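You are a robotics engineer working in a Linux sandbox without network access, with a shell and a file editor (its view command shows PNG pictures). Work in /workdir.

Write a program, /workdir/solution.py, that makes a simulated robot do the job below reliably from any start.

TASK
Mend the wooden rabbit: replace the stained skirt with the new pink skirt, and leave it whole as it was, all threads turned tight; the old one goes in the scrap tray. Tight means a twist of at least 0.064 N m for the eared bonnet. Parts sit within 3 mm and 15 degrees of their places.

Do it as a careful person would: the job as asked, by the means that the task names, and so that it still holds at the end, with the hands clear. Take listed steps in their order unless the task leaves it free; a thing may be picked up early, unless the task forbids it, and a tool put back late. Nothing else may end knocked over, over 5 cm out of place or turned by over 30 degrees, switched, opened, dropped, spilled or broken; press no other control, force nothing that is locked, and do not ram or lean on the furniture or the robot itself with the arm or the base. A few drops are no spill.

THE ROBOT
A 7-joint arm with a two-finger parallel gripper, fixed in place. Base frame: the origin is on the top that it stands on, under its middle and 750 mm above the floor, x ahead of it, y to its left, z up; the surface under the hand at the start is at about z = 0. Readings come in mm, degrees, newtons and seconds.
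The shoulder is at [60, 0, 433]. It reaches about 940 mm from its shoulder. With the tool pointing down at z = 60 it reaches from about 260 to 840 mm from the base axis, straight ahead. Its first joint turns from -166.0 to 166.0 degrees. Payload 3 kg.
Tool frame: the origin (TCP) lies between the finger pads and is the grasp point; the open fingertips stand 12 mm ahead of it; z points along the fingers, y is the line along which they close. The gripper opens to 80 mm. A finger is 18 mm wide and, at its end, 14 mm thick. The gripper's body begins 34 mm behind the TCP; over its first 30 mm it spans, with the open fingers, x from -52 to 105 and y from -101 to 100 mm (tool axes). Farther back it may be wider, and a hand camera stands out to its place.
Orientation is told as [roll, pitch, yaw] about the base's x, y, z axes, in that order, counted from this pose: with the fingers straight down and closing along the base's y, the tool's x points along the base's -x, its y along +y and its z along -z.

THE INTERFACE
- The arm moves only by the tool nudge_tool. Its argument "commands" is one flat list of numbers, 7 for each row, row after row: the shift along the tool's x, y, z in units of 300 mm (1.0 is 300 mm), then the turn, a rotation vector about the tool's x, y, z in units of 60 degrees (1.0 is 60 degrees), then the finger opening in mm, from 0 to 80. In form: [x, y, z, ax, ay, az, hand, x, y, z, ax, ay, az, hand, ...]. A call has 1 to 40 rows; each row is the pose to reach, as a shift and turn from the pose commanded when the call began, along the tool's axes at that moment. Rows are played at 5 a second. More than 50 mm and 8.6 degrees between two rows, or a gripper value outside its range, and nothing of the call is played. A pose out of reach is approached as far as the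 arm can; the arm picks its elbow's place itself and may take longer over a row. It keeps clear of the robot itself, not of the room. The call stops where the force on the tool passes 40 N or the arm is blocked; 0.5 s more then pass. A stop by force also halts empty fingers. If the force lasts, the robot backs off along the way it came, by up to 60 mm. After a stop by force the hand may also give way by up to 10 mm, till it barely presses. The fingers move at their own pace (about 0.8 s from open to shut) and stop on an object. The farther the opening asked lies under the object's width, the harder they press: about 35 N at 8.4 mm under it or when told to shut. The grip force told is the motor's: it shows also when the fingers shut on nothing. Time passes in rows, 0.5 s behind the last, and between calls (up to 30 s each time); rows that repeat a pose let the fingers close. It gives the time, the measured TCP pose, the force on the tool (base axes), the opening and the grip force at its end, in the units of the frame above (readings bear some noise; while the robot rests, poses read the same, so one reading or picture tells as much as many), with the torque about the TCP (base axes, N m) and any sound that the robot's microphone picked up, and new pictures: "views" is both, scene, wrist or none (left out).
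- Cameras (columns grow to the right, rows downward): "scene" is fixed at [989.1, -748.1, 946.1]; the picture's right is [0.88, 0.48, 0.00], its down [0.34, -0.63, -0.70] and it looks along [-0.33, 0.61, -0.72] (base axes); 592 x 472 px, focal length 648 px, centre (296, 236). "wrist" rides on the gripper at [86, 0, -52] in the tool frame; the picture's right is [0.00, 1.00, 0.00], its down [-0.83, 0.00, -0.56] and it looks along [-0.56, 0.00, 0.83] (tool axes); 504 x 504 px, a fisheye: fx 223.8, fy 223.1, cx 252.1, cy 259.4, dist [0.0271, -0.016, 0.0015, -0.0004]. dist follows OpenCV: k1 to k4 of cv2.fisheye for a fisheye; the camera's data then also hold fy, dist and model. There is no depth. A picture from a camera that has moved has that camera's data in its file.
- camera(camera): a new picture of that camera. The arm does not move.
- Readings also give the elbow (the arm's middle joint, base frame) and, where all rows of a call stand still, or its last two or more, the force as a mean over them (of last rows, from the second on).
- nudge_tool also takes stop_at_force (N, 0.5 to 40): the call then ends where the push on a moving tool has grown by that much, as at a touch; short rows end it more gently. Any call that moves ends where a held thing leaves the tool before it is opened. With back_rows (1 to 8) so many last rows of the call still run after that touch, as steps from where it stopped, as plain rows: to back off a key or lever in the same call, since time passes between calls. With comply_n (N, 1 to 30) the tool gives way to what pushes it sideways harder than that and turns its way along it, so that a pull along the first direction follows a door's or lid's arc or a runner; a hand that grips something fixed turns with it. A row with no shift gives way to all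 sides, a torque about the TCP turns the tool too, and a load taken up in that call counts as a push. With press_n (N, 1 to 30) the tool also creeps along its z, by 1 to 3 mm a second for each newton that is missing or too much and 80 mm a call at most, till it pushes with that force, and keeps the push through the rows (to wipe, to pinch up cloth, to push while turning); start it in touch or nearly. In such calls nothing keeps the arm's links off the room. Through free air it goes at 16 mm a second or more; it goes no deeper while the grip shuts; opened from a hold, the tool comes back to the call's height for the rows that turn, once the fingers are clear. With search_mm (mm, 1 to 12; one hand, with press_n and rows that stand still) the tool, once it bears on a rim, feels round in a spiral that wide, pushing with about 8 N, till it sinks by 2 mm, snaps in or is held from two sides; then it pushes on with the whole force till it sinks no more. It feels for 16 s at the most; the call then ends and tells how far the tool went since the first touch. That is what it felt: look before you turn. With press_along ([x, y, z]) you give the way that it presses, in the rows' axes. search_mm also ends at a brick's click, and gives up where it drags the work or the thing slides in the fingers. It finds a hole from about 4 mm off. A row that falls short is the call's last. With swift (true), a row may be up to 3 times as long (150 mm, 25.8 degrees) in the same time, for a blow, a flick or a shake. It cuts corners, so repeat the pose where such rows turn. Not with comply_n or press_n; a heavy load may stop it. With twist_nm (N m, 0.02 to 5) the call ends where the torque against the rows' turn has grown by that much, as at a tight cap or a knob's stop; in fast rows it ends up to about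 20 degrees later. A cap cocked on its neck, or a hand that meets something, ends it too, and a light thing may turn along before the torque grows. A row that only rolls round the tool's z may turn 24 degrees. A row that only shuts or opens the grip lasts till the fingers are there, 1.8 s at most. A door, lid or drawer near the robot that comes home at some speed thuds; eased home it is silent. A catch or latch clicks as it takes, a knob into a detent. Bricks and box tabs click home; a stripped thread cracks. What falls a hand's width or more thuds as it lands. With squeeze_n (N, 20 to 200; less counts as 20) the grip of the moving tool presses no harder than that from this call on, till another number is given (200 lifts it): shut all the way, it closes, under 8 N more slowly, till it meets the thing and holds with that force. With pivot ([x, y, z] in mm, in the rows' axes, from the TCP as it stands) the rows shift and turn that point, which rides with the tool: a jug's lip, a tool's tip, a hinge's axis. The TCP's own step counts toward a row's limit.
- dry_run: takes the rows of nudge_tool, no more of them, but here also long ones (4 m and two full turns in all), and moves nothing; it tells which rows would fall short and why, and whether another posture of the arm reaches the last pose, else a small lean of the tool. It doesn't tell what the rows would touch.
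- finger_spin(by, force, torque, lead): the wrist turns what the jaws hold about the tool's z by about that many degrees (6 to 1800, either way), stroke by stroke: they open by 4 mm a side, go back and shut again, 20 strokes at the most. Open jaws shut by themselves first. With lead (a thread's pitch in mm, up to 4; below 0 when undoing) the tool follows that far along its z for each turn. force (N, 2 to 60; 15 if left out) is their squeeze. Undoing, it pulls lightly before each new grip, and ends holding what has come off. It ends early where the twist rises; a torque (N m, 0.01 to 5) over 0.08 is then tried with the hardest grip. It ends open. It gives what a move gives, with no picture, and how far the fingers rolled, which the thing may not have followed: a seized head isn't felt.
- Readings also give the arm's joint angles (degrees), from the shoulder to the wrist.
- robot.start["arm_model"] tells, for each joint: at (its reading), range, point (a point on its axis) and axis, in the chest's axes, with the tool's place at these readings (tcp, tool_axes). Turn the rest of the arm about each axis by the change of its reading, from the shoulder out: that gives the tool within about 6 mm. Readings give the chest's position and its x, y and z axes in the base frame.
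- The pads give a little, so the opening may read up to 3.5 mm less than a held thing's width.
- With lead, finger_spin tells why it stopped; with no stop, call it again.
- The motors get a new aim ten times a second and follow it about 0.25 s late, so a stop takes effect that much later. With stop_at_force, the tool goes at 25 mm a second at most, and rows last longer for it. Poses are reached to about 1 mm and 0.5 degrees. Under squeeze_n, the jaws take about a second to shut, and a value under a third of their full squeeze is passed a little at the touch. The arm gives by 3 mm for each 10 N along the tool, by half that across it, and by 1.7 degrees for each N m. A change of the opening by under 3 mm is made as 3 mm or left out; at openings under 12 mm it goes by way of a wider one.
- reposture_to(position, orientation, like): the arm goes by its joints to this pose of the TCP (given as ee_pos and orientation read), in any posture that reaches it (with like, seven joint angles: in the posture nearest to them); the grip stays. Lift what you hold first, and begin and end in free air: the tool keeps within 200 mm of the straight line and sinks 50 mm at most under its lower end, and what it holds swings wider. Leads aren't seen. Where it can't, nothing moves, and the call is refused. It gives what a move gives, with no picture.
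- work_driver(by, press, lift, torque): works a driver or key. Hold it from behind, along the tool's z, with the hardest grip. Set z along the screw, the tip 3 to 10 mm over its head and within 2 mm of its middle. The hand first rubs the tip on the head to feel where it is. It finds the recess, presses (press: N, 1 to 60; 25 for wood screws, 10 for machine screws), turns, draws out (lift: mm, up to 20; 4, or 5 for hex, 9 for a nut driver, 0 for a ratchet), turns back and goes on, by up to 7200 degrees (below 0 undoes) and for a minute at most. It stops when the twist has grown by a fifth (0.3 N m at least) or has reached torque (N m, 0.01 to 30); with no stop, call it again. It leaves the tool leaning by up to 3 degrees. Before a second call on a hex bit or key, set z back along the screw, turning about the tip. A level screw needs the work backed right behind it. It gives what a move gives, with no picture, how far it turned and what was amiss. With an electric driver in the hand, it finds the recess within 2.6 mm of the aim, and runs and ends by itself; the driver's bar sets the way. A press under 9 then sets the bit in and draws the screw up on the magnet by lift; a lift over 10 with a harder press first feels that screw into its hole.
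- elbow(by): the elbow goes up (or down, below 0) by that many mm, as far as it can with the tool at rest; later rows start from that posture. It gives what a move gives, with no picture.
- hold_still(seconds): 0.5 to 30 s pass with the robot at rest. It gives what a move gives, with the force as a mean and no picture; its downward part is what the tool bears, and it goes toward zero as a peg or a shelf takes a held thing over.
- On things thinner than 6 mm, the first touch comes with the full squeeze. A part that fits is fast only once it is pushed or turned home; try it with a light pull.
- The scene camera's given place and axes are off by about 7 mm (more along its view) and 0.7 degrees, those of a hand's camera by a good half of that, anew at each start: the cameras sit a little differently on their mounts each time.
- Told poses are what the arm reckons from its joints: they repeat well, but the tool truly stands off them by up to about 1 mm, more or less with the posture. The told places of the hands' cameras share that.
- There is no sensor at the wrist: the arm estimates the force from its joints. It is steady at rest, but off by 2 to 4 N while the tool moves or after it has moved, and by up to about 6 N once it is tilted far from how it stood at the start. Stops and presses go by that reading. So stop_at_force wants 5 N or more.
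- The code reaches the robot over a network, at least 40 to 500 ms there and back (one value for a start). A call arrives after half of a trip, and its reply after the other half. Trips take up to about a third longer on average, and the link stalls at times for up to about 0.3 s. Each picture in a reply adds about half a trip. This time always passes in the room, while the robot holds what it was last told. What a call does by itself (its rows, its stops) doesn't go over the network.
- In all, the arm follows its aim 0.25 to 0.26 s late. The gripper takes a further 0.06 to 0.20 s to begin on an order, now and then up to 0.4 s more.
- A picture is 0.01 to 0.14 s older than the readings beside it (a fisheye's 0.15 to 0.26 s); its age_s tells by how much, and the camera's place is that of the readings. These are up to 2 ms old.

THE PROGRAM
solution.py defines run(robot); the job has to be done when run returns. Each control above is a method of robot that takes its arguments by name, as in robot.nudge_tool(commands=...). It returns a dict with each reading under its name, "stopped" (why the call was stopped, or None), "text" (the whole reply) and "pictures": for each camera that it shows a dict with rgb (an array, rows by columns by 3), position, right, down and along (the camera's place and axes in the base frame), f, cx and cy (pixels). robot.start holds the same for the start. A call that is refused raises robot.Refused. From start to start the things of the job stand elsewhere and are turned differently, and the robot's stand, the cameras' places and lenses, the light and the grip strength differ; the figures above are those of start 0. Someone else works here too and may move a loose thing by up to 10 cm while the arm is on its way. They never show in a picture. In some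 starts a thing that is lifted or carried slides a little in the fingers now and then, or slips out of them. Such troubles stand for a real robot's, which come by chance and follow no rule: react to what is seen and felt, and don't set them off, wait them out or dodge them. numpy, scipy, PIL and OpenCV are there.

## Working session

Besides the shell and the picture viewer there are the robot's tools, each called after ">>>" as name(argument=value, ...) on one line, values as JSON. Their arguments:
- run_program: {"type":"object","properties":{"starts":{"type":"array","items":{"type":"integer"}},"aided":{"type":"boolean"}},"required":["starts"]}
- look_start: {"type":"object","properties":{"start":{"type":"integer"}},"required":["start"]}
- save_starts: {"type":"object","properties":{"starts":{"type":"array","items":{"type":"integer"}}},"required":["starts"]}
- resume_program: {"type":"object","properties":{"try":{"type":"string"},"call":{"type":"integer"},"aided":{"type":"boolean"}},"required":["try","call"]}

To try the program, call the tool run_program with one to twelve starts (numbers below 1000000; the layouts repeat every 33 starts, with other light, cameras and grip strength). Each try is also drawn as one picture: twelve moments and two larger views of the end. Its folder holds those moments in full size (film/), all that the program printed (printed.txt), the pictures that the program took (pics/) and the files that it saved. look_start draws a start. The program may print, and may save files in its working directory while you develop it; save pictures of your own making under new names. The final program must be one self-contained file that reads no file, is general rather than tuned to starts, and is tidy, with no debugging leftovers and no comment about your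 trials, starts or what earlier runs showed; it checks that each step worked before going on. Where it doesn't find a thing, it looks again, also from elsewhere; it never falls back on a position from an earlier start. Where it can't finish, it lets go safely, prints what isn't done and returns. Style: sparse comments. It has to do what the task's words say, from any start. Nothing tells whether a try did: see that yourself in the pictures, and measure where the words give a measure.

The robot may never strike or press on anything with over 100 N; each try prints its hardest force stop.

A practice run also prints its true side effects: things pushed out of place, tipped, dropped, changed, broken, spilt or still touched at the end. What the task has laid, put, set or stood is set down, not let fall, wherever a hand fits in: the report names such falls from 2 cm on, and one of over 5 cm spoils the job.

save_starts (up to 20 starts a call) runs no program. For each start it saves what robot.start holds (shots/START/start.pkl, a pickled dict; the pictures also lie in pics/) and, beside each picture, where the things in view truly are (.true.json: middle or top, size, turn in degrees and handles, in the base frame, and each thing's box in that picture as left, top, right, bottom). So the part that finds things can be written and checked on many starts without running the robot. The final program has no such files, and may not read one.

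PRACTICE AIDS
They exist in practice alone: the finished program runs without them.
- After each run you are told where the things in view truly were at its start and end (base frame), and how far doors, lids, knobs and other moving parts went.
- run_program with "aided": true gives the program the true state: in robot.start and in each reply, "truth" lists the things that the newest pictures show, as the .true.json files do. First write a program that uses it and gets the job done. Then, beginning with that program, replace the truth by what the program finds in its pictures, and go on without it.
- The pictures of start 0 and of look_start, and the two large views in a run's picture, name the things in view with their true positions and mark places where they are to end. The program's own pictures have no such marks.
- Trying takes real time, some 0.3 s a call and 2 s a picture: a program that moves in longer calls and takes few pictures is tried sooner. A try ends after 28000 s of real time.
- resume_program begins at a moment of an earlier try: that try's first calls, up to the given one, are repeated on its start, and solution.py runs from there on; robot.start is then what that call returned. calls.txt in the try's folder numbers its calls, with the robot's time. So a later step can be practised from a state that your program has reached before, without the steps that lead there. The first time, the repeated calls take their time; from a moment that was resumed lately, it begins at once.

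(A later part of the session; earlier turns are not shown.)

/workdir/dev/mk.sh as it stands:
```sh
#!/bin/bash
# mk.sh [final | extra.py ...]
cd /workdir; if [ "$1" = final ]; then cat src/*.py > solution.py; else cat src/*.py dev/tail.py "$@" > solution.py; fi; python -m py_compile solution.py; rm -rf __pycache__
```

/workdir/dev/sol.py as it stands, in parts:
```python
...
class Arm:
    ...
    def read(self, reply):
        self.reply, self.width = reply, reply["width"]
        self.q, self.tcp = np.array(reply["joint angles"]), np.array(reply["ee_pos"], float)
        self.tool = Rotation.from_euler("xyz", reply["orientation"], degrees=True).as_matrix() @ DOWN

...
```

```bash
cd /workdir; cat src/70_look.py; cat src/40_plan.py
```

```text
# ---------------------------------------------------------------- keeping track of things

# Places for the hand camera to look from: how far beside the thing, and how high.
HIGH, LOW, BESIDE = ((120, 620), (300, 600)), ((110, 428), (240, 413)), ((180, 300),)
NEAR, CLOSE = ((130, 225), (170, 205)), ((135, 150), (165, 170))
GAZES = ((0, 90), (0, 105), (180, 55), (180, 40), (90, 60), (270, 60))
# How freely a fit may shift (mm) and turn (degrees) a thing.
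UPRIGHT, NUDGED, TUMBLED = np.array([8, 8, 0, 0, 0, 10]), np.array([8, 8, 0, 0, 0, 3]), np.array([5, 5, 2, 10, 10, 10])
IN_HAND, ON_ROD = np.array([3, 0.5, 3, 0.7, 4, 5]), np.array([0.5, 0.5, 2, 0, 0, 10])


class Scout(Bench):
    def __init__(self, robot):
        self.robot, arm = robot, Arm(robot)
        super().__init__(arm, Room(np.zeros(3), np.array(robot.start["pictures"]["scene"]["position"])))
        self.first = View(robot.start["pictures"]["wrist"], arm.cast), arm.tcp, arm.tool
        self.lost, self.blind, self.missed_from, self.way = [], [], np.zeros(3), None

    def go(self, ways):
        """Takes the hand to the beginning of the best of the ways that it can get to."""
        for self.way in cheapest(ways)[:15]:
            goal, load = self.way.q[0], 45 * bool(self.held)
            routes = (self.planner.route(goal, self.things, load, inland) for inland in (35, 0, -999)[0 if load else 2:])
            route = next(filter(None, routes), None)
            try:
                for q in route or ():
                    self.arm.reposture(q)
            except self.robot.Refused:
                self.planner.failed.append(self.way)
                continue
            if route:
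                return self.way
        raise NoWay("the arm finds no clear way")

    def tour(self, centre, tiers, spread=330):
        """One view from each of the tiers, so that they show as much as can be of the place round the centre."""
        arm, (first, p, R) = self.arm, self.first
        ways = []
        for tier in set(tiers):
            for side, (reach, height), (spin, dip) in product(range(0, 360, 30), tier, GAZES):
                tool, lens = aim(side + spin, dip), at(centre, height) + reach * ray(side)
                ways.append(make_way((lens, tier), 0, [(lens - tool @ CAMERA, tool)]))
        ways = [way for way in ways if way.p[0, 2] > 90]
        ways = self.planner.rank(ways, self.things, load=45 * bool(self.held), limit=300, least=18)
        probes = (square(420, 60).reshape(-1, 1, 3) + np.outer((40, 150, 260), UP)).reshape(-1, 3) * spread / 330
        need = np.exp(-(np.linalg.norm(probes[:, :2] + 0.3 * spread * unit(centre[:2]), axis=1) / spread) ** 2)
        probes += centre
        sights = [first.sample(first.open, (probes[None] - way.p[0]) @ way.R[0] @ R.T + p)[1][0]
                  * unit(way.choice[0] - probes)[:, 2] ** 2 for way in ways]
        taken, views = [], []

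        def cost(way, sight, tier):
            novelty = min((np.linalg.norm(way.choice[0] - old.choice[0]) / min(200, 1.5 * spread)
                           + np.linalg.norm(rotvec(way.R[0] @ old.R[0].T)) / 90 for old in taken), default=0)
            travel = np.abs(way.q[0] - arm.q).max() / 150 + np.linalg.norm(way.q[0] - arm.q) / 400
            strain = 6 * np.exp(-arm.kin.margin(way.q[0]) / 7)
            line = np.linspace(centre + 25 * UP, way.choice[0], 30)[3:]
            hidden = (self.room.heights[self.room.cells(line)] > line[:, 2]).any() or slab_depth(line[0], line[-1] - line[0]) < 1
            return (9 * (way.choice[1] != tier) + 5 * hidden * (spread < 200) + self.planner.shunned(way.q) + travel + strain
                    - novelty - 6 * sight @ need / need.sum())

        for tier in tiers:
            for way, sight in zip(ways, sights):
                way.cost = cost(way, sight, tier)
            taken.append(self.go(ways))
            need *= 1 - 0.6 * next(sight for way, sight in zip(ways, sights) if way is taken[-1])
            views.append(self.look())
        return views

    def scene(self):
        picture = self.robot.camera(camera="scene")["pictures"]["scene"]
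        return View(picture, colour_cast(picture))

    def survey(self):
        """Finds the rabbit, the pink skirt and the tray, corrects the hand camera's mount and maps the rest."""
        rabbit = [Thing("stand", np.zeros(3))] + [Thing(name, PARTS[name].seat * UP) for name in ("stained skirt", *ORDER[1:])]
        pink, tray = Thing("pink skirt", np.zeros(3)), Thing("tray", np.zeros(3))
        views, mount = [self.first[0]], self.arm.mount
        for attempt in range(3):
            search([self.scene()], rabbit, np.zeros(3), 950)
            self.room = self.planner.room = Room(rabbit[0].p, self.room.lens)
            views += self.tour(rabbit[0].p, (HIGH,) * 4 + (LOW,) * 3)
            reach = 450 + 200 * attempt
            if search(views, rabbit, rabbit[0].p, reach - 300) > 0.24 and search(views, [pink], rabbit[0].p, reach, rabbit) > 0.24:
                fit(views, [rabbit, [pink]], UPRIGHT, mount=mount, windows=(8, 5, 4, 3))
                if search(views, [tray], rabbit[0].p, reach, [*rabbit, pink]) > 0.4:
                    if fit(views, [rabbit, [pink], [tray]], UPRIGHT, mount=mount, windows=(4, 3, 2)).min() > 0.5:
                        self.stack, self.loose = rabbit, [pink, tray]
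                        self.room.chart(views, [rabbit[0], pink, tray])
                        views += self.tour(at(rabbit[0].p, 70), (BESIDE,) * 3, 90)
                        fit(views, [rabbit, [pink], [tray]], UPRIGHT, mount=mount, windows=(5, 3, 2, 2))
                        return
            views, mount[:] = [], 0
        raise Trouble("the rabbit, the pink skirt and the tray were not all found")

    def track(self):
        if self.held:
            self.held.R = self.arm.tool @ self.grip.R.T
            self.held.p = self.arm.tcp - self.held.R @ self.grip.p

    def look(self):
        view = self.arm.look()
        self.track()
        return view

    def hiders(self, group):
        names = [thing.name for thing in group]
        return [thing for thing in [*self.things, self.held] if thing and thing.name not in names]

    def match(self, views, group, play, windows=(8, 5, 3, 2), frame=np.eye(3)):
        """Fits copies of the group to the views. Gives them with a score from 0 to 2, by outline and by colour."""
        trial, others = [thing.copy() for thing in group], self.hiders(group)
        outline = fit(views, [trial], play, others, windows=windows, frame=frame)[0]
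        colour = resemblance(views, trial, others)[0]
        return (outline + colour) * (outline > 0.5 and colour > 0.15), trial

    @staticmethod
    def adopt(group, trial):
        for thing, new in zip(group, trial):
            thing.p, thing.R = new.p, new.R

    def shows(self, view, group):
        sketch = Sketch(view, group, self.hiders(group), size=50)
        return (sketch.mine & sketch.open).sum() > 0.25 * sketch.whole

    def lose(self, thing):
        self.lost = [other for other in self.lost if other is not thing] + [thing]

    def locate(self, group, views=None, slack=10):
        """Measures the group's place unless it is hidden; it counts as lost if it isn't about where it was.

        If it was missed from here before and then found in the same place, something unknown hides it."""
        views = [view for view in views or [self.look()] if self.shows(view, group)]
        if not views:
            return
        score, trial = self.match(views, group, NUDGED, (10, 6, 3, 2))
        if score and np.linalg.norm(trial[0].p - group[0].p) <= slack:
            self.adopt(group, trial)
        elif len(views) > 1 or not any(np.linalg.norm(group[0].p - p) < 4 and np.linalg.norm(views[0].origin - lens) < 40
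                                       for p, lens in self.blind):
            self.missed_from = views[0].origin
            self.lose(group[0])
            raise Trouble(f"the {group[0].name} is not where it was")

    def find_fixture(self, thing):
        """Looks for the rabbit or the tray round where it was."""
        group = self.stack if thing is self.stand else [thing]
        views = self.tour(thing.p, (LOW,) * 3, 220)
        trial = [member.copy() for member in group]
        search(views, trial, thing.p, 200, self.hiders(group))
        score, trial = self.match(views, trial, UPRIGHT)
        if not score:
            raise Trouble(f"the {thing.name} is not in sight")
        self.adopt(group, trial)

    def seated(self, views, part):
        """The score and pose of the part on its seat, facing the way that is most like the views."""
        if part is self.stand:
            turned = [Thing(part.name, part.p, part.facing + spin) for spin in range(0, 360, 10)]
            trials = sorted(turned, key=lambda trial: -self.likeness(views, trial))[:3]
        else:
            seat = at(self.stand.p, PARTS[part.name].seat)
            trials = likest(views, part, [seat], attitudes(part, [0], 30), self.hiders([part]), 0, 1)
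            rivals = [trial for trial in trials if abs(wrap(trial.facing - trials[0].facing)) > 90]
            trials = trials[:2] + rivals[:1] + [Thing(part.name, seat, part.facing)] * (part in self.stack)
        score, (pose,) = max((self.match(views, [trial], ON_ROD, (5, 3, 2)) for trial in trials), key=lambda m: m[0])
        return score, self.right_way_round(views, pose)

    def right_way_round(self, views, part):
        """A bonnet's front is told by the pink insides of its ears alone."""
        def pinkness(pose):
            return sum(weight ** 2 * (view.sample(view.tone[..., 0] + view.tone[..., 1], points[None])[0].mean() - 0.2)
                       for view in views for colour, weight, points in Sketch(view, [pose], self.hiders([part])).patches()
                       if colour == PINK)

        return max(part, part.copy().shift(0, turn(180 * part.R[:, 2]), part.p), key=pinkness) if part.name == "bonnet" else part

    def dropped(self, views, part, centre, reach):
        """Scores and rough poses for the part on the table, however it lies; the likeliest first."""
        taken = [thing for thing in self.loose if thing.name != "tray"]
        axes = [*attitudes(part, [0, 180], 120), *attitudes(part, [np.median(LYING[part.name])], 60)]
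        trials = []
        for colour in part.colours:
            places = [self.floor(p) for p in sightings(views, part, colour, centre, reach, 16)
                      if (self.room.inland[self.room.cells(p)] > -20 or under_slab(p, 15))
                      and all(thing.footprint(p) > 5 for thing in taken)]
            trials += [likest(views, part, [place], axes, self.hiders([part]), 30, 5)[0] for place in places[:5]]
        return sorted(((self.likeness(views, trial), trial) for trial in trials), key=lambda m: -m[0])

    def likeness(self, views, part):
        return resemblance(views, [part], self.hiders([part]), rim=False)[0]

    def head_matches(self, views, place, others):
        """Scores and poses for the head, which is placed as a ball first and then turned by its marks."""
        ball = likest(views, Thing("ball", place), [place], [np.eye(3)], others, 12, 2)[0]
        fit(views, [[ball]], TUMBLED * (1, 1, 1, 0, 0, 0), others)
        for marks, R in head_attitudes(views, ball.middle):
            head = Thing("head", ball.middle - 20 * UP).shift(0, R, ball.middle)
            score, pose = self.match(views, [head], TUMBLED / 2, (4, 3, 2))
            yield score and max(score + 0.3 * marks, 0.1), pose

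    def lying(self, views, part):
        """The score and pose of a part whose place on the table is roughly known."""
        place, others, matches = self.floor(part.middle), self.hiders([part]), []
        if part.name == "head":
            matches += self.head_matches(views, place, others)
        else:
            for group, count in (([0], 3), ([180] * (part.name not in ("bonnet", "collar")), 2), (LYING[part.name], 6)):
                trials = likest(views, part, [place], attitudes(part, group, 30), others, 18, 3)
                matches += [self.match(views, [trial], TUMBLED) for trial in trials[:count]]
        score, (pose,) = max(matches, key=lambda m: m[0])
        if pose.tilt < 10 or pose.tilt > 170 and part.name == "collar":
            _, (pose,) = self.match(views, [Thing(part.name, self.floor(pose.middle), pose.facing)], UPRIGHT, (4, 3, 2))
        return score, self.right_way_round(views, pose)

    def find_part(self, part):
        """Looks for a part that has dropped or been moved. Tells whether it is on the rod."""
        if part in self.loose:
            self.loose.remove(part)
        centre, views = at(part.middle, 0), []
        next_up = len(self.stack) <= len(ORDER) and PARTS[part.name].seat == PARTS[ORDER[len(self.stack) - 1]].seat
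        for tiers, reach in (((LOW,) * 3, 220), ((HIGH,) * 3 + (LOW,) * 2, 480)):
            views += self.tour(centre, tiers, min(reach, 330))
            self.locate(self.stack, views)
            on_rod, seated = self.seated(views, part) if next_up else (0, part)
            guesses = [guess for guess in self.dropped(views, part, centre, reach) if guess[0] > 0.1][:2]
            if on_rod and all(self.likeness(views, seated) > 0.8 * like for like, _ in guesses):
                self.adopt([part], [seated])
                self.stack.append(part)
                return True
            for _, rough in guesses:
                self.loose.append(rough)
                try:
                    score, pose = self.lying(self.tour(at(rough.middle, 0), (NEAR,) + (CLOSE,) * 3, 60), rough)
                finally:
                    self.loose.remove(rough)
                if score:
                    self.adopt([part], [pose])
                    self.loose.append(part)
                    return False
        raise Trouble(f"the {part.name} is not in sight")

    def check_grip(self, view):
        """Measures how the held part sits in the fingers, where it may slide and swivel. Tells whether it was seen."""
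        tcp, tool = self.arm.tcp, self.arm.tool
        play = IN_HAND * (0.05 if self.held.name == "head" else 1, 1, 1, 1, 1, 1)  # a ball's outline tells little of its distance

        def trial(slide, swivel):
            part = self.held.copy().shift(-slide * UP, turn(swivel * tool[:, 1]), tcp)
            score, pose = self.match([view], [part], play, (12, 8, 4, 3), np.stack([ahead(tool), tool[:, 1], UP], 1))
            return score - 0.1 * bool(slide or swivel), pose

        score, pose = trial(0, 0)
        if score < 1.3:
            score, pose = max((trial(*slip) for slip in product((0, 8, 17, 27, 38), range(-40, 41, 10))), key=lambda m: m[0])
        if score > 0:
            self.adopt([self.held], pose)
            self.grip = Grip.of(self.held, tcp, tool)
        return score > 0

    def hangs(self):
        """Moves the lifted hand a little aside; tells whether the stand's green disc goes along."""
        first = self.look()
        self.arm.move(self.arm.p + 15 * self.arm.R[:, 1], step=2)
        second, grid = self.look(), square(72, 3) + at(self.stand.p, 9)
        before = first.sample(first.likeness(GREEN), grid)[0]
        stayed, followed = (np.abs(second.sample(second.likeness(GREEN), grid + shift)[0] - before).sum()
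                            for shift in (0, second.origin - first.origin))
        return followed < stayed


# ---------------------------------------------------------------- choosing postures

@dataclass
class Way:
    """Poses for the hand to follow from free air, with the arm's postures along them."""
    choice: object
    cost: float
    p: np.ndarray
    R: np.ndarray
    q: np.ndarray = None


def tightness(gap):
    return 8 * np.exp(-np.maximum(gap, 0) / 10)


def between(values, count=3):
    """The values along axis 1 with further ones in between."""
    steps = np.arange((values.shape[1] - 1) * count + 1) / count
    return np.einsum("ij,nj...->ni...", np.maximum(1 - np.abs(steps[:, None] - np.arange(values.shape[1])), 0), values)


class Planner:
    def __init__(self, arm, room):
        self.arm, self.kin, self.room, self.failed = arm, arm.kin, room, []

    def shunned(self, q):
        """The cost of postures like those of a way that has failed."""
        return sum(9 * np.exp(-np.abs(q - old.q)[..., :6].max((-1, -2)) / 20) for old in self.failed if old.q.shape == q.shape[-2:])

    def hand_gaps(self, p, R, things, opening, load=0):
        closing = [(0, side * (opening / 2 - 10), 3, 9) for side in (-1, 1)]
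        hand = np.vstack([hand_spheres(opening), closing, WRIST_SPHERES, (0, 0, 0, load)])
        return self.room.gaps(p[..., None, :] + hand[:, :3] @ R.swapaxes(-1, -2), hand[:, 3], things).min(-1)

    def clearance(self, q, things, opening=80, handled=()):
        """How far the arm stays from the room, the things and itself. The hand may be near `handled` things."""
        centres, radii = self.kin.spheres(q, opening)
        links, hand = slice(4, len(LINK_SPHERES)), slice(len(LINK_SPHERES), None)
        arm = self.room.gaps(centres[:, links], radii[links], [*things, *handled])
        return np.min([np.minimum(arm, centres[:, links, 2] - radii[links]).min(1) - 5,
                       self.room.gaps(centres[:, hand], radii[hand], things).min(1),
                       self.kin.self_gap(centres, radii) - 18], 0)

    def rank(self, ways, things, opening=80, handled=(), load=0, limit=50, least=2):
        """Gives the ways postures and sorts them by room and reach; drops those that can't be gone."""
        if not ways:
            return []
        costs, p, R = (np.array([getattr(way, key) for way in ways], float) for key in ("cost", "p", "R"))
        wrists = np.linalg.norm(p - 215 * R[..., 2] - self.kin.shoulder, axis=-1)
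        strain = np.exp((wrists.max(1) - 690) / 30) + np.exp((280 - wrists.min(1)) / 50)
        picks = np.argsort(costs + strain)[:25 * limit]
        costs[picks] += 2 * tightness(2.5 * self.hand_gaps(p[picks], R[picks], [], opening).min(1))  # clutter is known least
        gaps = self.hand_gaps(between(p[picks]), between(R[picks]), things, opening, load).min(1)
        order = np.argsort((costs + strain)[picks] + tightness(gaps) + 1e6 * (gaps <= least))[:min(limit, (gaps > least).sum())]
        if not len(order):
            return []
        count, mid, picks = p.shape[1], p.shape[1] // 2, picks[order]
        seeds = np.concatenate([self.kin.seeds(p[picks, mid]), np.tile(self.arm.q, (len(picks), 1, 1))], 1)
        picks, gaps = np.repeat(picks, seeds.shape[1]), np.repeat(gaps[order], seeds.shape[1])
        q = np.zeros((len(picks), count, 7))
        q[:, mid], good = self.kin.inverse(p[picks, mid], R[picks, mid], seeds.reshape(-1, 7), settle=22)
        for i in [*range(mid + 1, count), *range(mid - 1, -1, -1), None]:
            picks, gaps, q = picks[good], gaps[good], q[good]
            if not len(picks):
                return []
            if i is not None:
                q[:, i], good = self.kin.inverse(p[picks, i], R[picks, i], q[:, i - np.sign(i - mid)])
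        gaps = np.minimum(gaps, self.clearance(q.reshape(-1, 7), things, opening, handled).reshape(-1, count).min(1))
        margins = self.kin.margin(q).min(1)
        costs = (costs[picks] + tightness(gaps) + 8 * np.exp(-margins / 7) + np.abs(q[:, 0] - self.arm.q)[:, :6].max(1) / 120
                 + np.abs(np.diff(q[..., :6], axis=1)).max(-1, initial=0).sum(1) / 150 + self.shunned(q))
        return [replace(ways[picks[i]], cost=costs[i], p=p[picks[i]], R=R[picks[i]], q=q[i])
                for i in np.argsort(costs) if gaps[i] > least and margins[i] > min(least + 1, 3)]

    def clashes(self, parts, ways):
        """What it costs to have each of the poses of a part standing in each of the ways."""
        places, gaps = np.array([part.middle[:2] for part in parts]), []
        for way in ways:
            centres, radii = self.kin.spheres(way.q, 76)
            spheres = np.vstack([np.c_[centres.reshape(-1, 3), np.tile(radii, len(way.q))], (*way.p[-1], 30)])
            spheres = spheres[spheres[:, 2] - spheres[:, 3] < 100]
            level = np.maximum(np.linalg.norm(places[:, None] - spheres[:, :2], axis=-1) - parts[0].radius, 0)
            gaps.append((np.hypot(level, np.maximum(spheres[:, 2] - parts[0].height, 0)) - spheres[:, 3]).min(1, initial=99))
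        return (tightness(np.array(gaps)) + 25 * (np.array(gaps) < 4)).T

    def route(self, goal, things, load, inland):
        """Postures that lead clear of everything to the goal, or None.

        A load reaches that far round the TCP; it is kept about `inland` mm inside the bare table."""
        begin = self.arm.q

        def room_at(q):
            """The gap to everything, the tool's height, and how far it is inside the bare table."""
            tcp = self.kin.forward(q)[0]
            gap = np.minimum(self.clearance(q, things), self.room.gaps(tcp, load, things))
            return np.stack([gap, tcp[:, 2], self.room.inland[self.room.cells(tcp)]], -1)

        def length(a, b):
            return np.linalg.norm(a - b, axis=-1)

        def clear(a, b):
            q = np.linspace(a, b, 27, axis=-2)[..., 1:-1, :].reshape(-1, 7)
            gap = np.min(at_ends[:, :1] - 1 + 0.25 * length(q, ends[:, None]), 0)
            room = room_at(q)
            return ((room[:, 0] >= np.minimum(gap, 20)) & (room[:, 1:] >= wanted).all(1)).reshape(-1, 25).all(1)

        ends = np.array([begin, goal])
        at_ends = room_at(ends)
        wanted = np.minimum((95, inland), at_ends[:, 1:].min(0) - 10)
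        if clear(begin, goal)[0]:
            return [goal]
        spread = np.linspace(8, 45, 300)[:, None] * np.random.default_rng(0).normal(size=(3, 300, 7))
        vias = np.vstack([(begin + goal) / 2 + spread[0], begin + spread[1] / 2, goal + spread[2] / 2])
        vias = np.clip(vias, self.kin.limits[:, 0] + 8, self.kin.limits[:, 1] - 8)
        vias = vias[(room_at(vias) >= (35, 105, wanted[1])).all(1)]
        vias = vias[np.argsort(length(begin, vias) + length(vias, goal))[:250]]
        if not len(vias):
            return None
        outward, inward = clear(begin, vias), clear(vias, goal)
        if (outward & inward).any():
            return [vias[outward & inward][0], goal]
        first, second = (vias[i] for i in np.nonzero(outward[:, None] & inward))
        picks = np.argsort(length(begin, first) + 2 * length(first, second) + length(second, goal))[:250]
        picks = picks[clear(first[picks], second[picks])] if len(picks) else picks
        return [first[picks[0]], second[picks[0]], goal] if len(picks) else None
```

```bash
cd /workdir; ls shots | head -5; ls shots/0 shots/0/pics; python - <<'E'
import json,glob
f=sorted(glob.glob('shots/0/pics/*scene*.true.json'))[0]
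print(open(f).read()[:3500])
E
ls runs | tail -8; sed -n 1,90p src/12_shapes.py
```

```text
0
1
10
11
12
shots/0:
pics
start.pkl

shots/0/pics:
000_scene.json
000_scene.png
000_scene.true.json
000_wrist.json
000_wrist.png
000_wrist.true.json
{"time_s": 0.0, "things": [{"name": "rabbit stand", "centre": [641.0, -31.0, 86.0], "size": [104.0, 104.0, 171.0], "yaw": 39.0, "tilt": 0, "foot_top_z": [0.0, 171.0], "box": [291, 263, 346, 306]}, {"name": "pink skirt", "centre": [700.0, -213.0, 25.0], "size": [56.0, 56.0, 50.0], "yaw": 13.0, "tilt": 0, "foot_top_z": [0.0, 50.0], "box": [284, 346, 318, 387]}, {"name": "blue bodice", "centre": [644.0, -34.0, 91.0], "size": [55.0, 42.0, 38.0], "yaw": 39.0, "tilt": 0, "foot_top_z": [72.0, 110.0], "box": [305, 245, 334, 268]}, {"name": "ruff collar", "centre": [641.0, -31.0, 115.0], "size": [44.0, 44.0, 10.0], "yaw": 39.0, "tilt": 0, "foot_top_z": [110.0, 120.0], "box": [307, 239, 332, 254]}, {"name": "wooden rabbit head", "centre": [644.0, -34.0, 140.0], "size": [45.0, 52.0, 40.0], "yaw": 39.0, "tilt": 0, "foot_top_z": [120.0, 160.0], "box": [307, 231, 333, 249]}, {"name": "eared bonnet", "centre": [641.0, -31.0, 194.0], "size": [54.0, 54.0, 66.0], "yaw": 39.0, "tilt": 0, "foot_top_z": [161.0, 227.0], "box": [304, 194, 336, 236]}, {"name": "stained skirt", "centre": [641.0, -31.0, 47.0], "size": [56.0, 56.0, 50.0], "yaw": 39.0, "tilt": 0, "foot_top_z": [22.0, 72.0], "box": [303, 263, 334, 289]}, {"name": "scrap tray", "top": [660.0, 125.0, 4.0], "size": [114.0, 94.0], "yaw": 90.0}, {"name": "doll ear", "centre": [269.0, -163.0, 224.0], "moves": "turns", "axis": [-0.84, 0.54, 0.0], "pivot": [245.0, -200.0, 209.0], "now": 0.1, "shut_open": [-60.0, 60.0], "box": [63, 163, 120, 194]}, {"name": "ball of yarn", "centre": [379.0, 67.0, 104.0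], "size": [155.0, 82.0, 78.0], "yaw": -70.0, "tilt": 9, "foot_top_z": [59.0, 149.0], "box": [200, 140, 246, 204]}, {"name": "ball of yarn", "centre": [448.0, 1.0, 49.0], "size": [155.0, 82.0, 78.0], "yaw": -83.0, "tilt": 4, "foot_top_z": [5.0, 93.0], "box": [210, 190, 264, 255]}, {"name": "ball of yarn", "centre": [337.0, -14.0, 53.0], "size": [155.0, 82.0, 78.0], "yaw": 110.0, "tilt": 14, "foot_top_z": [-4.0, 110.0], "box": [162, 173, 209, 241]}, {"name": "doll ear", "centre": [195.0, -161.0, 224.0], "moves": "turns", "axis": [-0.87, -0.49, 0.0], "pivot": [217.0, -200.0, 209.0], "now": 0.1, "shut_open": [-60.0, 60.0], "box": [45, 143, 68, 186]}, {"name": "wicker basket", "centre": [390.0, 70.0, 43.0], "size": [340.0, 245.0, 85.0], "yaw": -82.0, "tilt": 0, "foot_top_z": [0.0, 85.0], "box": [141, 126, 309, 272]}, {"name": "far doll arm", "centre": [297.0, -209.0, 67.0], "moves": "turns", "axis": [-1.0, 0.03, 0.0], "pivot": [272.0, -209.0, 132.0], "now": 0.0, "shut_open": [-40.0, 170.0], "box": [79, 227, 123, 289]}, {"name": "ball of yarn", "centre": [427.0, 153.0, 55.0], "size": [155.0, 82.0, 78.0], "yaw": 99.0, "tilt": 17, "foot_top_z": [-7.0, 117.0], "box": [242, 149, 290, 197]}]}
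058_start232
058_start233
058_start234
058_start235
059_start228
059_start233
059_start261
059_start294


# ---------------------------------------------------------------- the things of the job

TABLE, GREEN, GREY, WHITE, PINK, BLUE, YELLOW, STAINED, BEIGE, SLATE, PURPLE, DARK, STEEL = range(13)
# Logarithms of red to green, of blue to green, and of the brightness to the table's.
TONES = {TABLE: (0.26, -0.37, 0), GREEN: (-0.39, -0.44, -0.45), GREY: (0.05, -0.04, 0), WHITE: (0.02, -0.05, 0.4),
         PINK: (0.39, 0.1, 0), BLUE: (-0.42, 0.3, -0.1), YELLOW: (0.1, -0.44, 0), STAINED: (0.19, -0.06, -0.2),
         BEIGE: (0.07, -0.16, 0), SLATE: (-0.04, 0.02, -0.35)}


def drum(colour, low, high, foot, top=None):
    flare = 0 if top is None else top - foot
    return colour, low * UP, np.diag([1.0, 1, high - low]), (foot ** 2, 2 * foot * flare, flare ** 2), (0, 1)


def blob(colour, centre, radii, spin=(0, 0, 0), span=(-1, 1)):
    return colour, np.array(centre, float), turn(spin) * radii, (1, 0, -1), span


def pair(colour, centre, radii, spin=(0, 0, 0)):
    return [blob(colour, np.multiply(centre, (1, s, 1)), radii, np.multiply(spin, (s, 1, s))) for s in (1, -1)]


def slat(centre, radii, spin):
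    return SLATE, np.array(centre, float), turn(spin) * radii, (1, 0, 0), (-1, 1)


def bore(height):
    return drum(DARK, -0.05, height + 0.05, 3.4)


def skirt(cloth, lining):
    return [drum(cloth, 0.1, 14, 28), drum(cloth, 14, 38.3, 28, 20.1), drum(lining, 0, 1, 27), drum(lining, 38.3, 50, 17.4), bore(50)]


# Solids in each thing's own axes: x to its front, z up from the middle of its foot.
SHAPES = {
    "stand": [drum(GREEN, 0, 9.2, 52), drum(GREY, 9, 22, 18.6), *pair(GREY, (25.5, 11.8, 16.8), (18.2, 8.4, 5)),
              drum(STEEL, 22, 169.3, 3), drum(STEEL, 169.3, 171, 3, 2.2)],
    "stained skirt": skirt(STAINED, BEIGE),
    "pink skirt": skirt(PINK, WHITE),
    "bodice": [drum(BLUE, 0, 26.8, 16, 17.8), drum(BLUE, 26.8, 38, 17.8, 12.6), bore(38),
               *pair(BLUE, (0, 19.6, 28.2), (6.6, 5.9, 7)),
               *pair(GREY, (6, 21.2, 20.2), (4.8, 4.3, 13.5), (0, -31, 0)),
               *pair(GREY, (16.8, 14.9, 11.6), (10.4, 5.3, 3.5), (0, 0, -36))],
    "collar": [drum(WHITE, 0, 10, 21.2), bore(10)],
    "head": [blob(GREY, (0, 0, 20.45), (22.6, 22.6, 24), span=(-0.852, 0.815)), bore(40),
             blob(WHITE, (17.9, 0, 15.6), (12.5, 11.8, 9.2)), blob(PINK, (29.3, 0, 15), (2.3, 3, 2.5)),
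             *pair(DARK, (18.4, 9.4, 27.7), (2.6, 2.6, 2.6))],
    "ball": [blob(GREY, (0, 0, 20), (22.9, 22.9, 22.9))],
    "bonnet": [drum(YELLOW, 0, 3.1, 27), drum(PURPLE, 3.1, 7.9, 15.6), drum(YELLOW, 7.9, 17.4, 14.8),
               drum(YELLOW, 17.4, 21.5, 14.8, 11.9), *pair(GREY, (0, 9.4, 42), (3.6, 6.9, 24.7), (-9, 0, 0)),
               *pair(PINK, (2.1, 9.7, 43.7), (2, 4.3, 18), (-9, 0, 0))],
    "tray": [slat((0, 0, 2), (2, 50, 59), (0, 90, 0)),
             *(slat((0, y, 11), (12, 2.5, 59), (0, 90, 0)) for y in (-48.5, 48.5)),
             *(slat((x, 0, 11), (2.5, 12, 49), (90, 0, 0)) for x in (-58.5, 58.5))],
}
SIZES = {"stand": (52, 171), "stained skirt": (28, 50), "pink skirt": (28, 50), "bodice": (29, 38),
         "collar": (22, 10), "head": (31, 40), "ball": (31, 40), "bonnet": (27, 66), "tray": (78, 22)}
# How far each part leans when it lies on its side.
LYING = {"stained skirt": (90, 107), "pink skirt": (90, 107), "bodice": (35, 65, 90, 115, 145), "collar": (90,),
         "head": (90,), "bonnet": (113,)}
ROUND = ("stained skirt", "pink skirt", "collar")


def surface(shape):
    rings = [(ray(np.arange(0, 360, 20)) * np.sqrt(max(a + b * z + c * z * z, 0)) + z * UP) @ axes.T + centre
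             for _, centre, axes, (a, b, c), span in shape for z in np.linspace(*span, 7)]
    return np.vstack(rings)


SURFACES = {name: surface(shape) for name, shape in SHAPES.items()}


class Thing:
    def __init__(self, name, p, facing=0):
        self.name, self.shape = name, SHAPES[name]
        self.radius, self.height = SIZES[name]
        self.colours = list(dict.fromkeys(solid[0] for solid in self.shape))[:1 + ("skirt" in name)]
        self.reach = np.hypot(self.radius, self.height / 2) + 1
        self.p, self.R = np.array(p, float), turn(facing * UP)

    @property
    def middle(self):
        return self.p + self.R[:, 2] * self.height / 2

    @property
    def facing(self):
        return bearing(self.R[:, 0])
```

```bash
cd /workdir; dev/mk.sh final; wc solution.py; grep -n "open(\|pickle\|truth\|import os" solution.py | head; cp solution.py /tmp/solution_060.py; rm -rf /tmp/src_060; cp -r src /tmp/src_060
```

```text
  2055  12658 104300 solution.py
```

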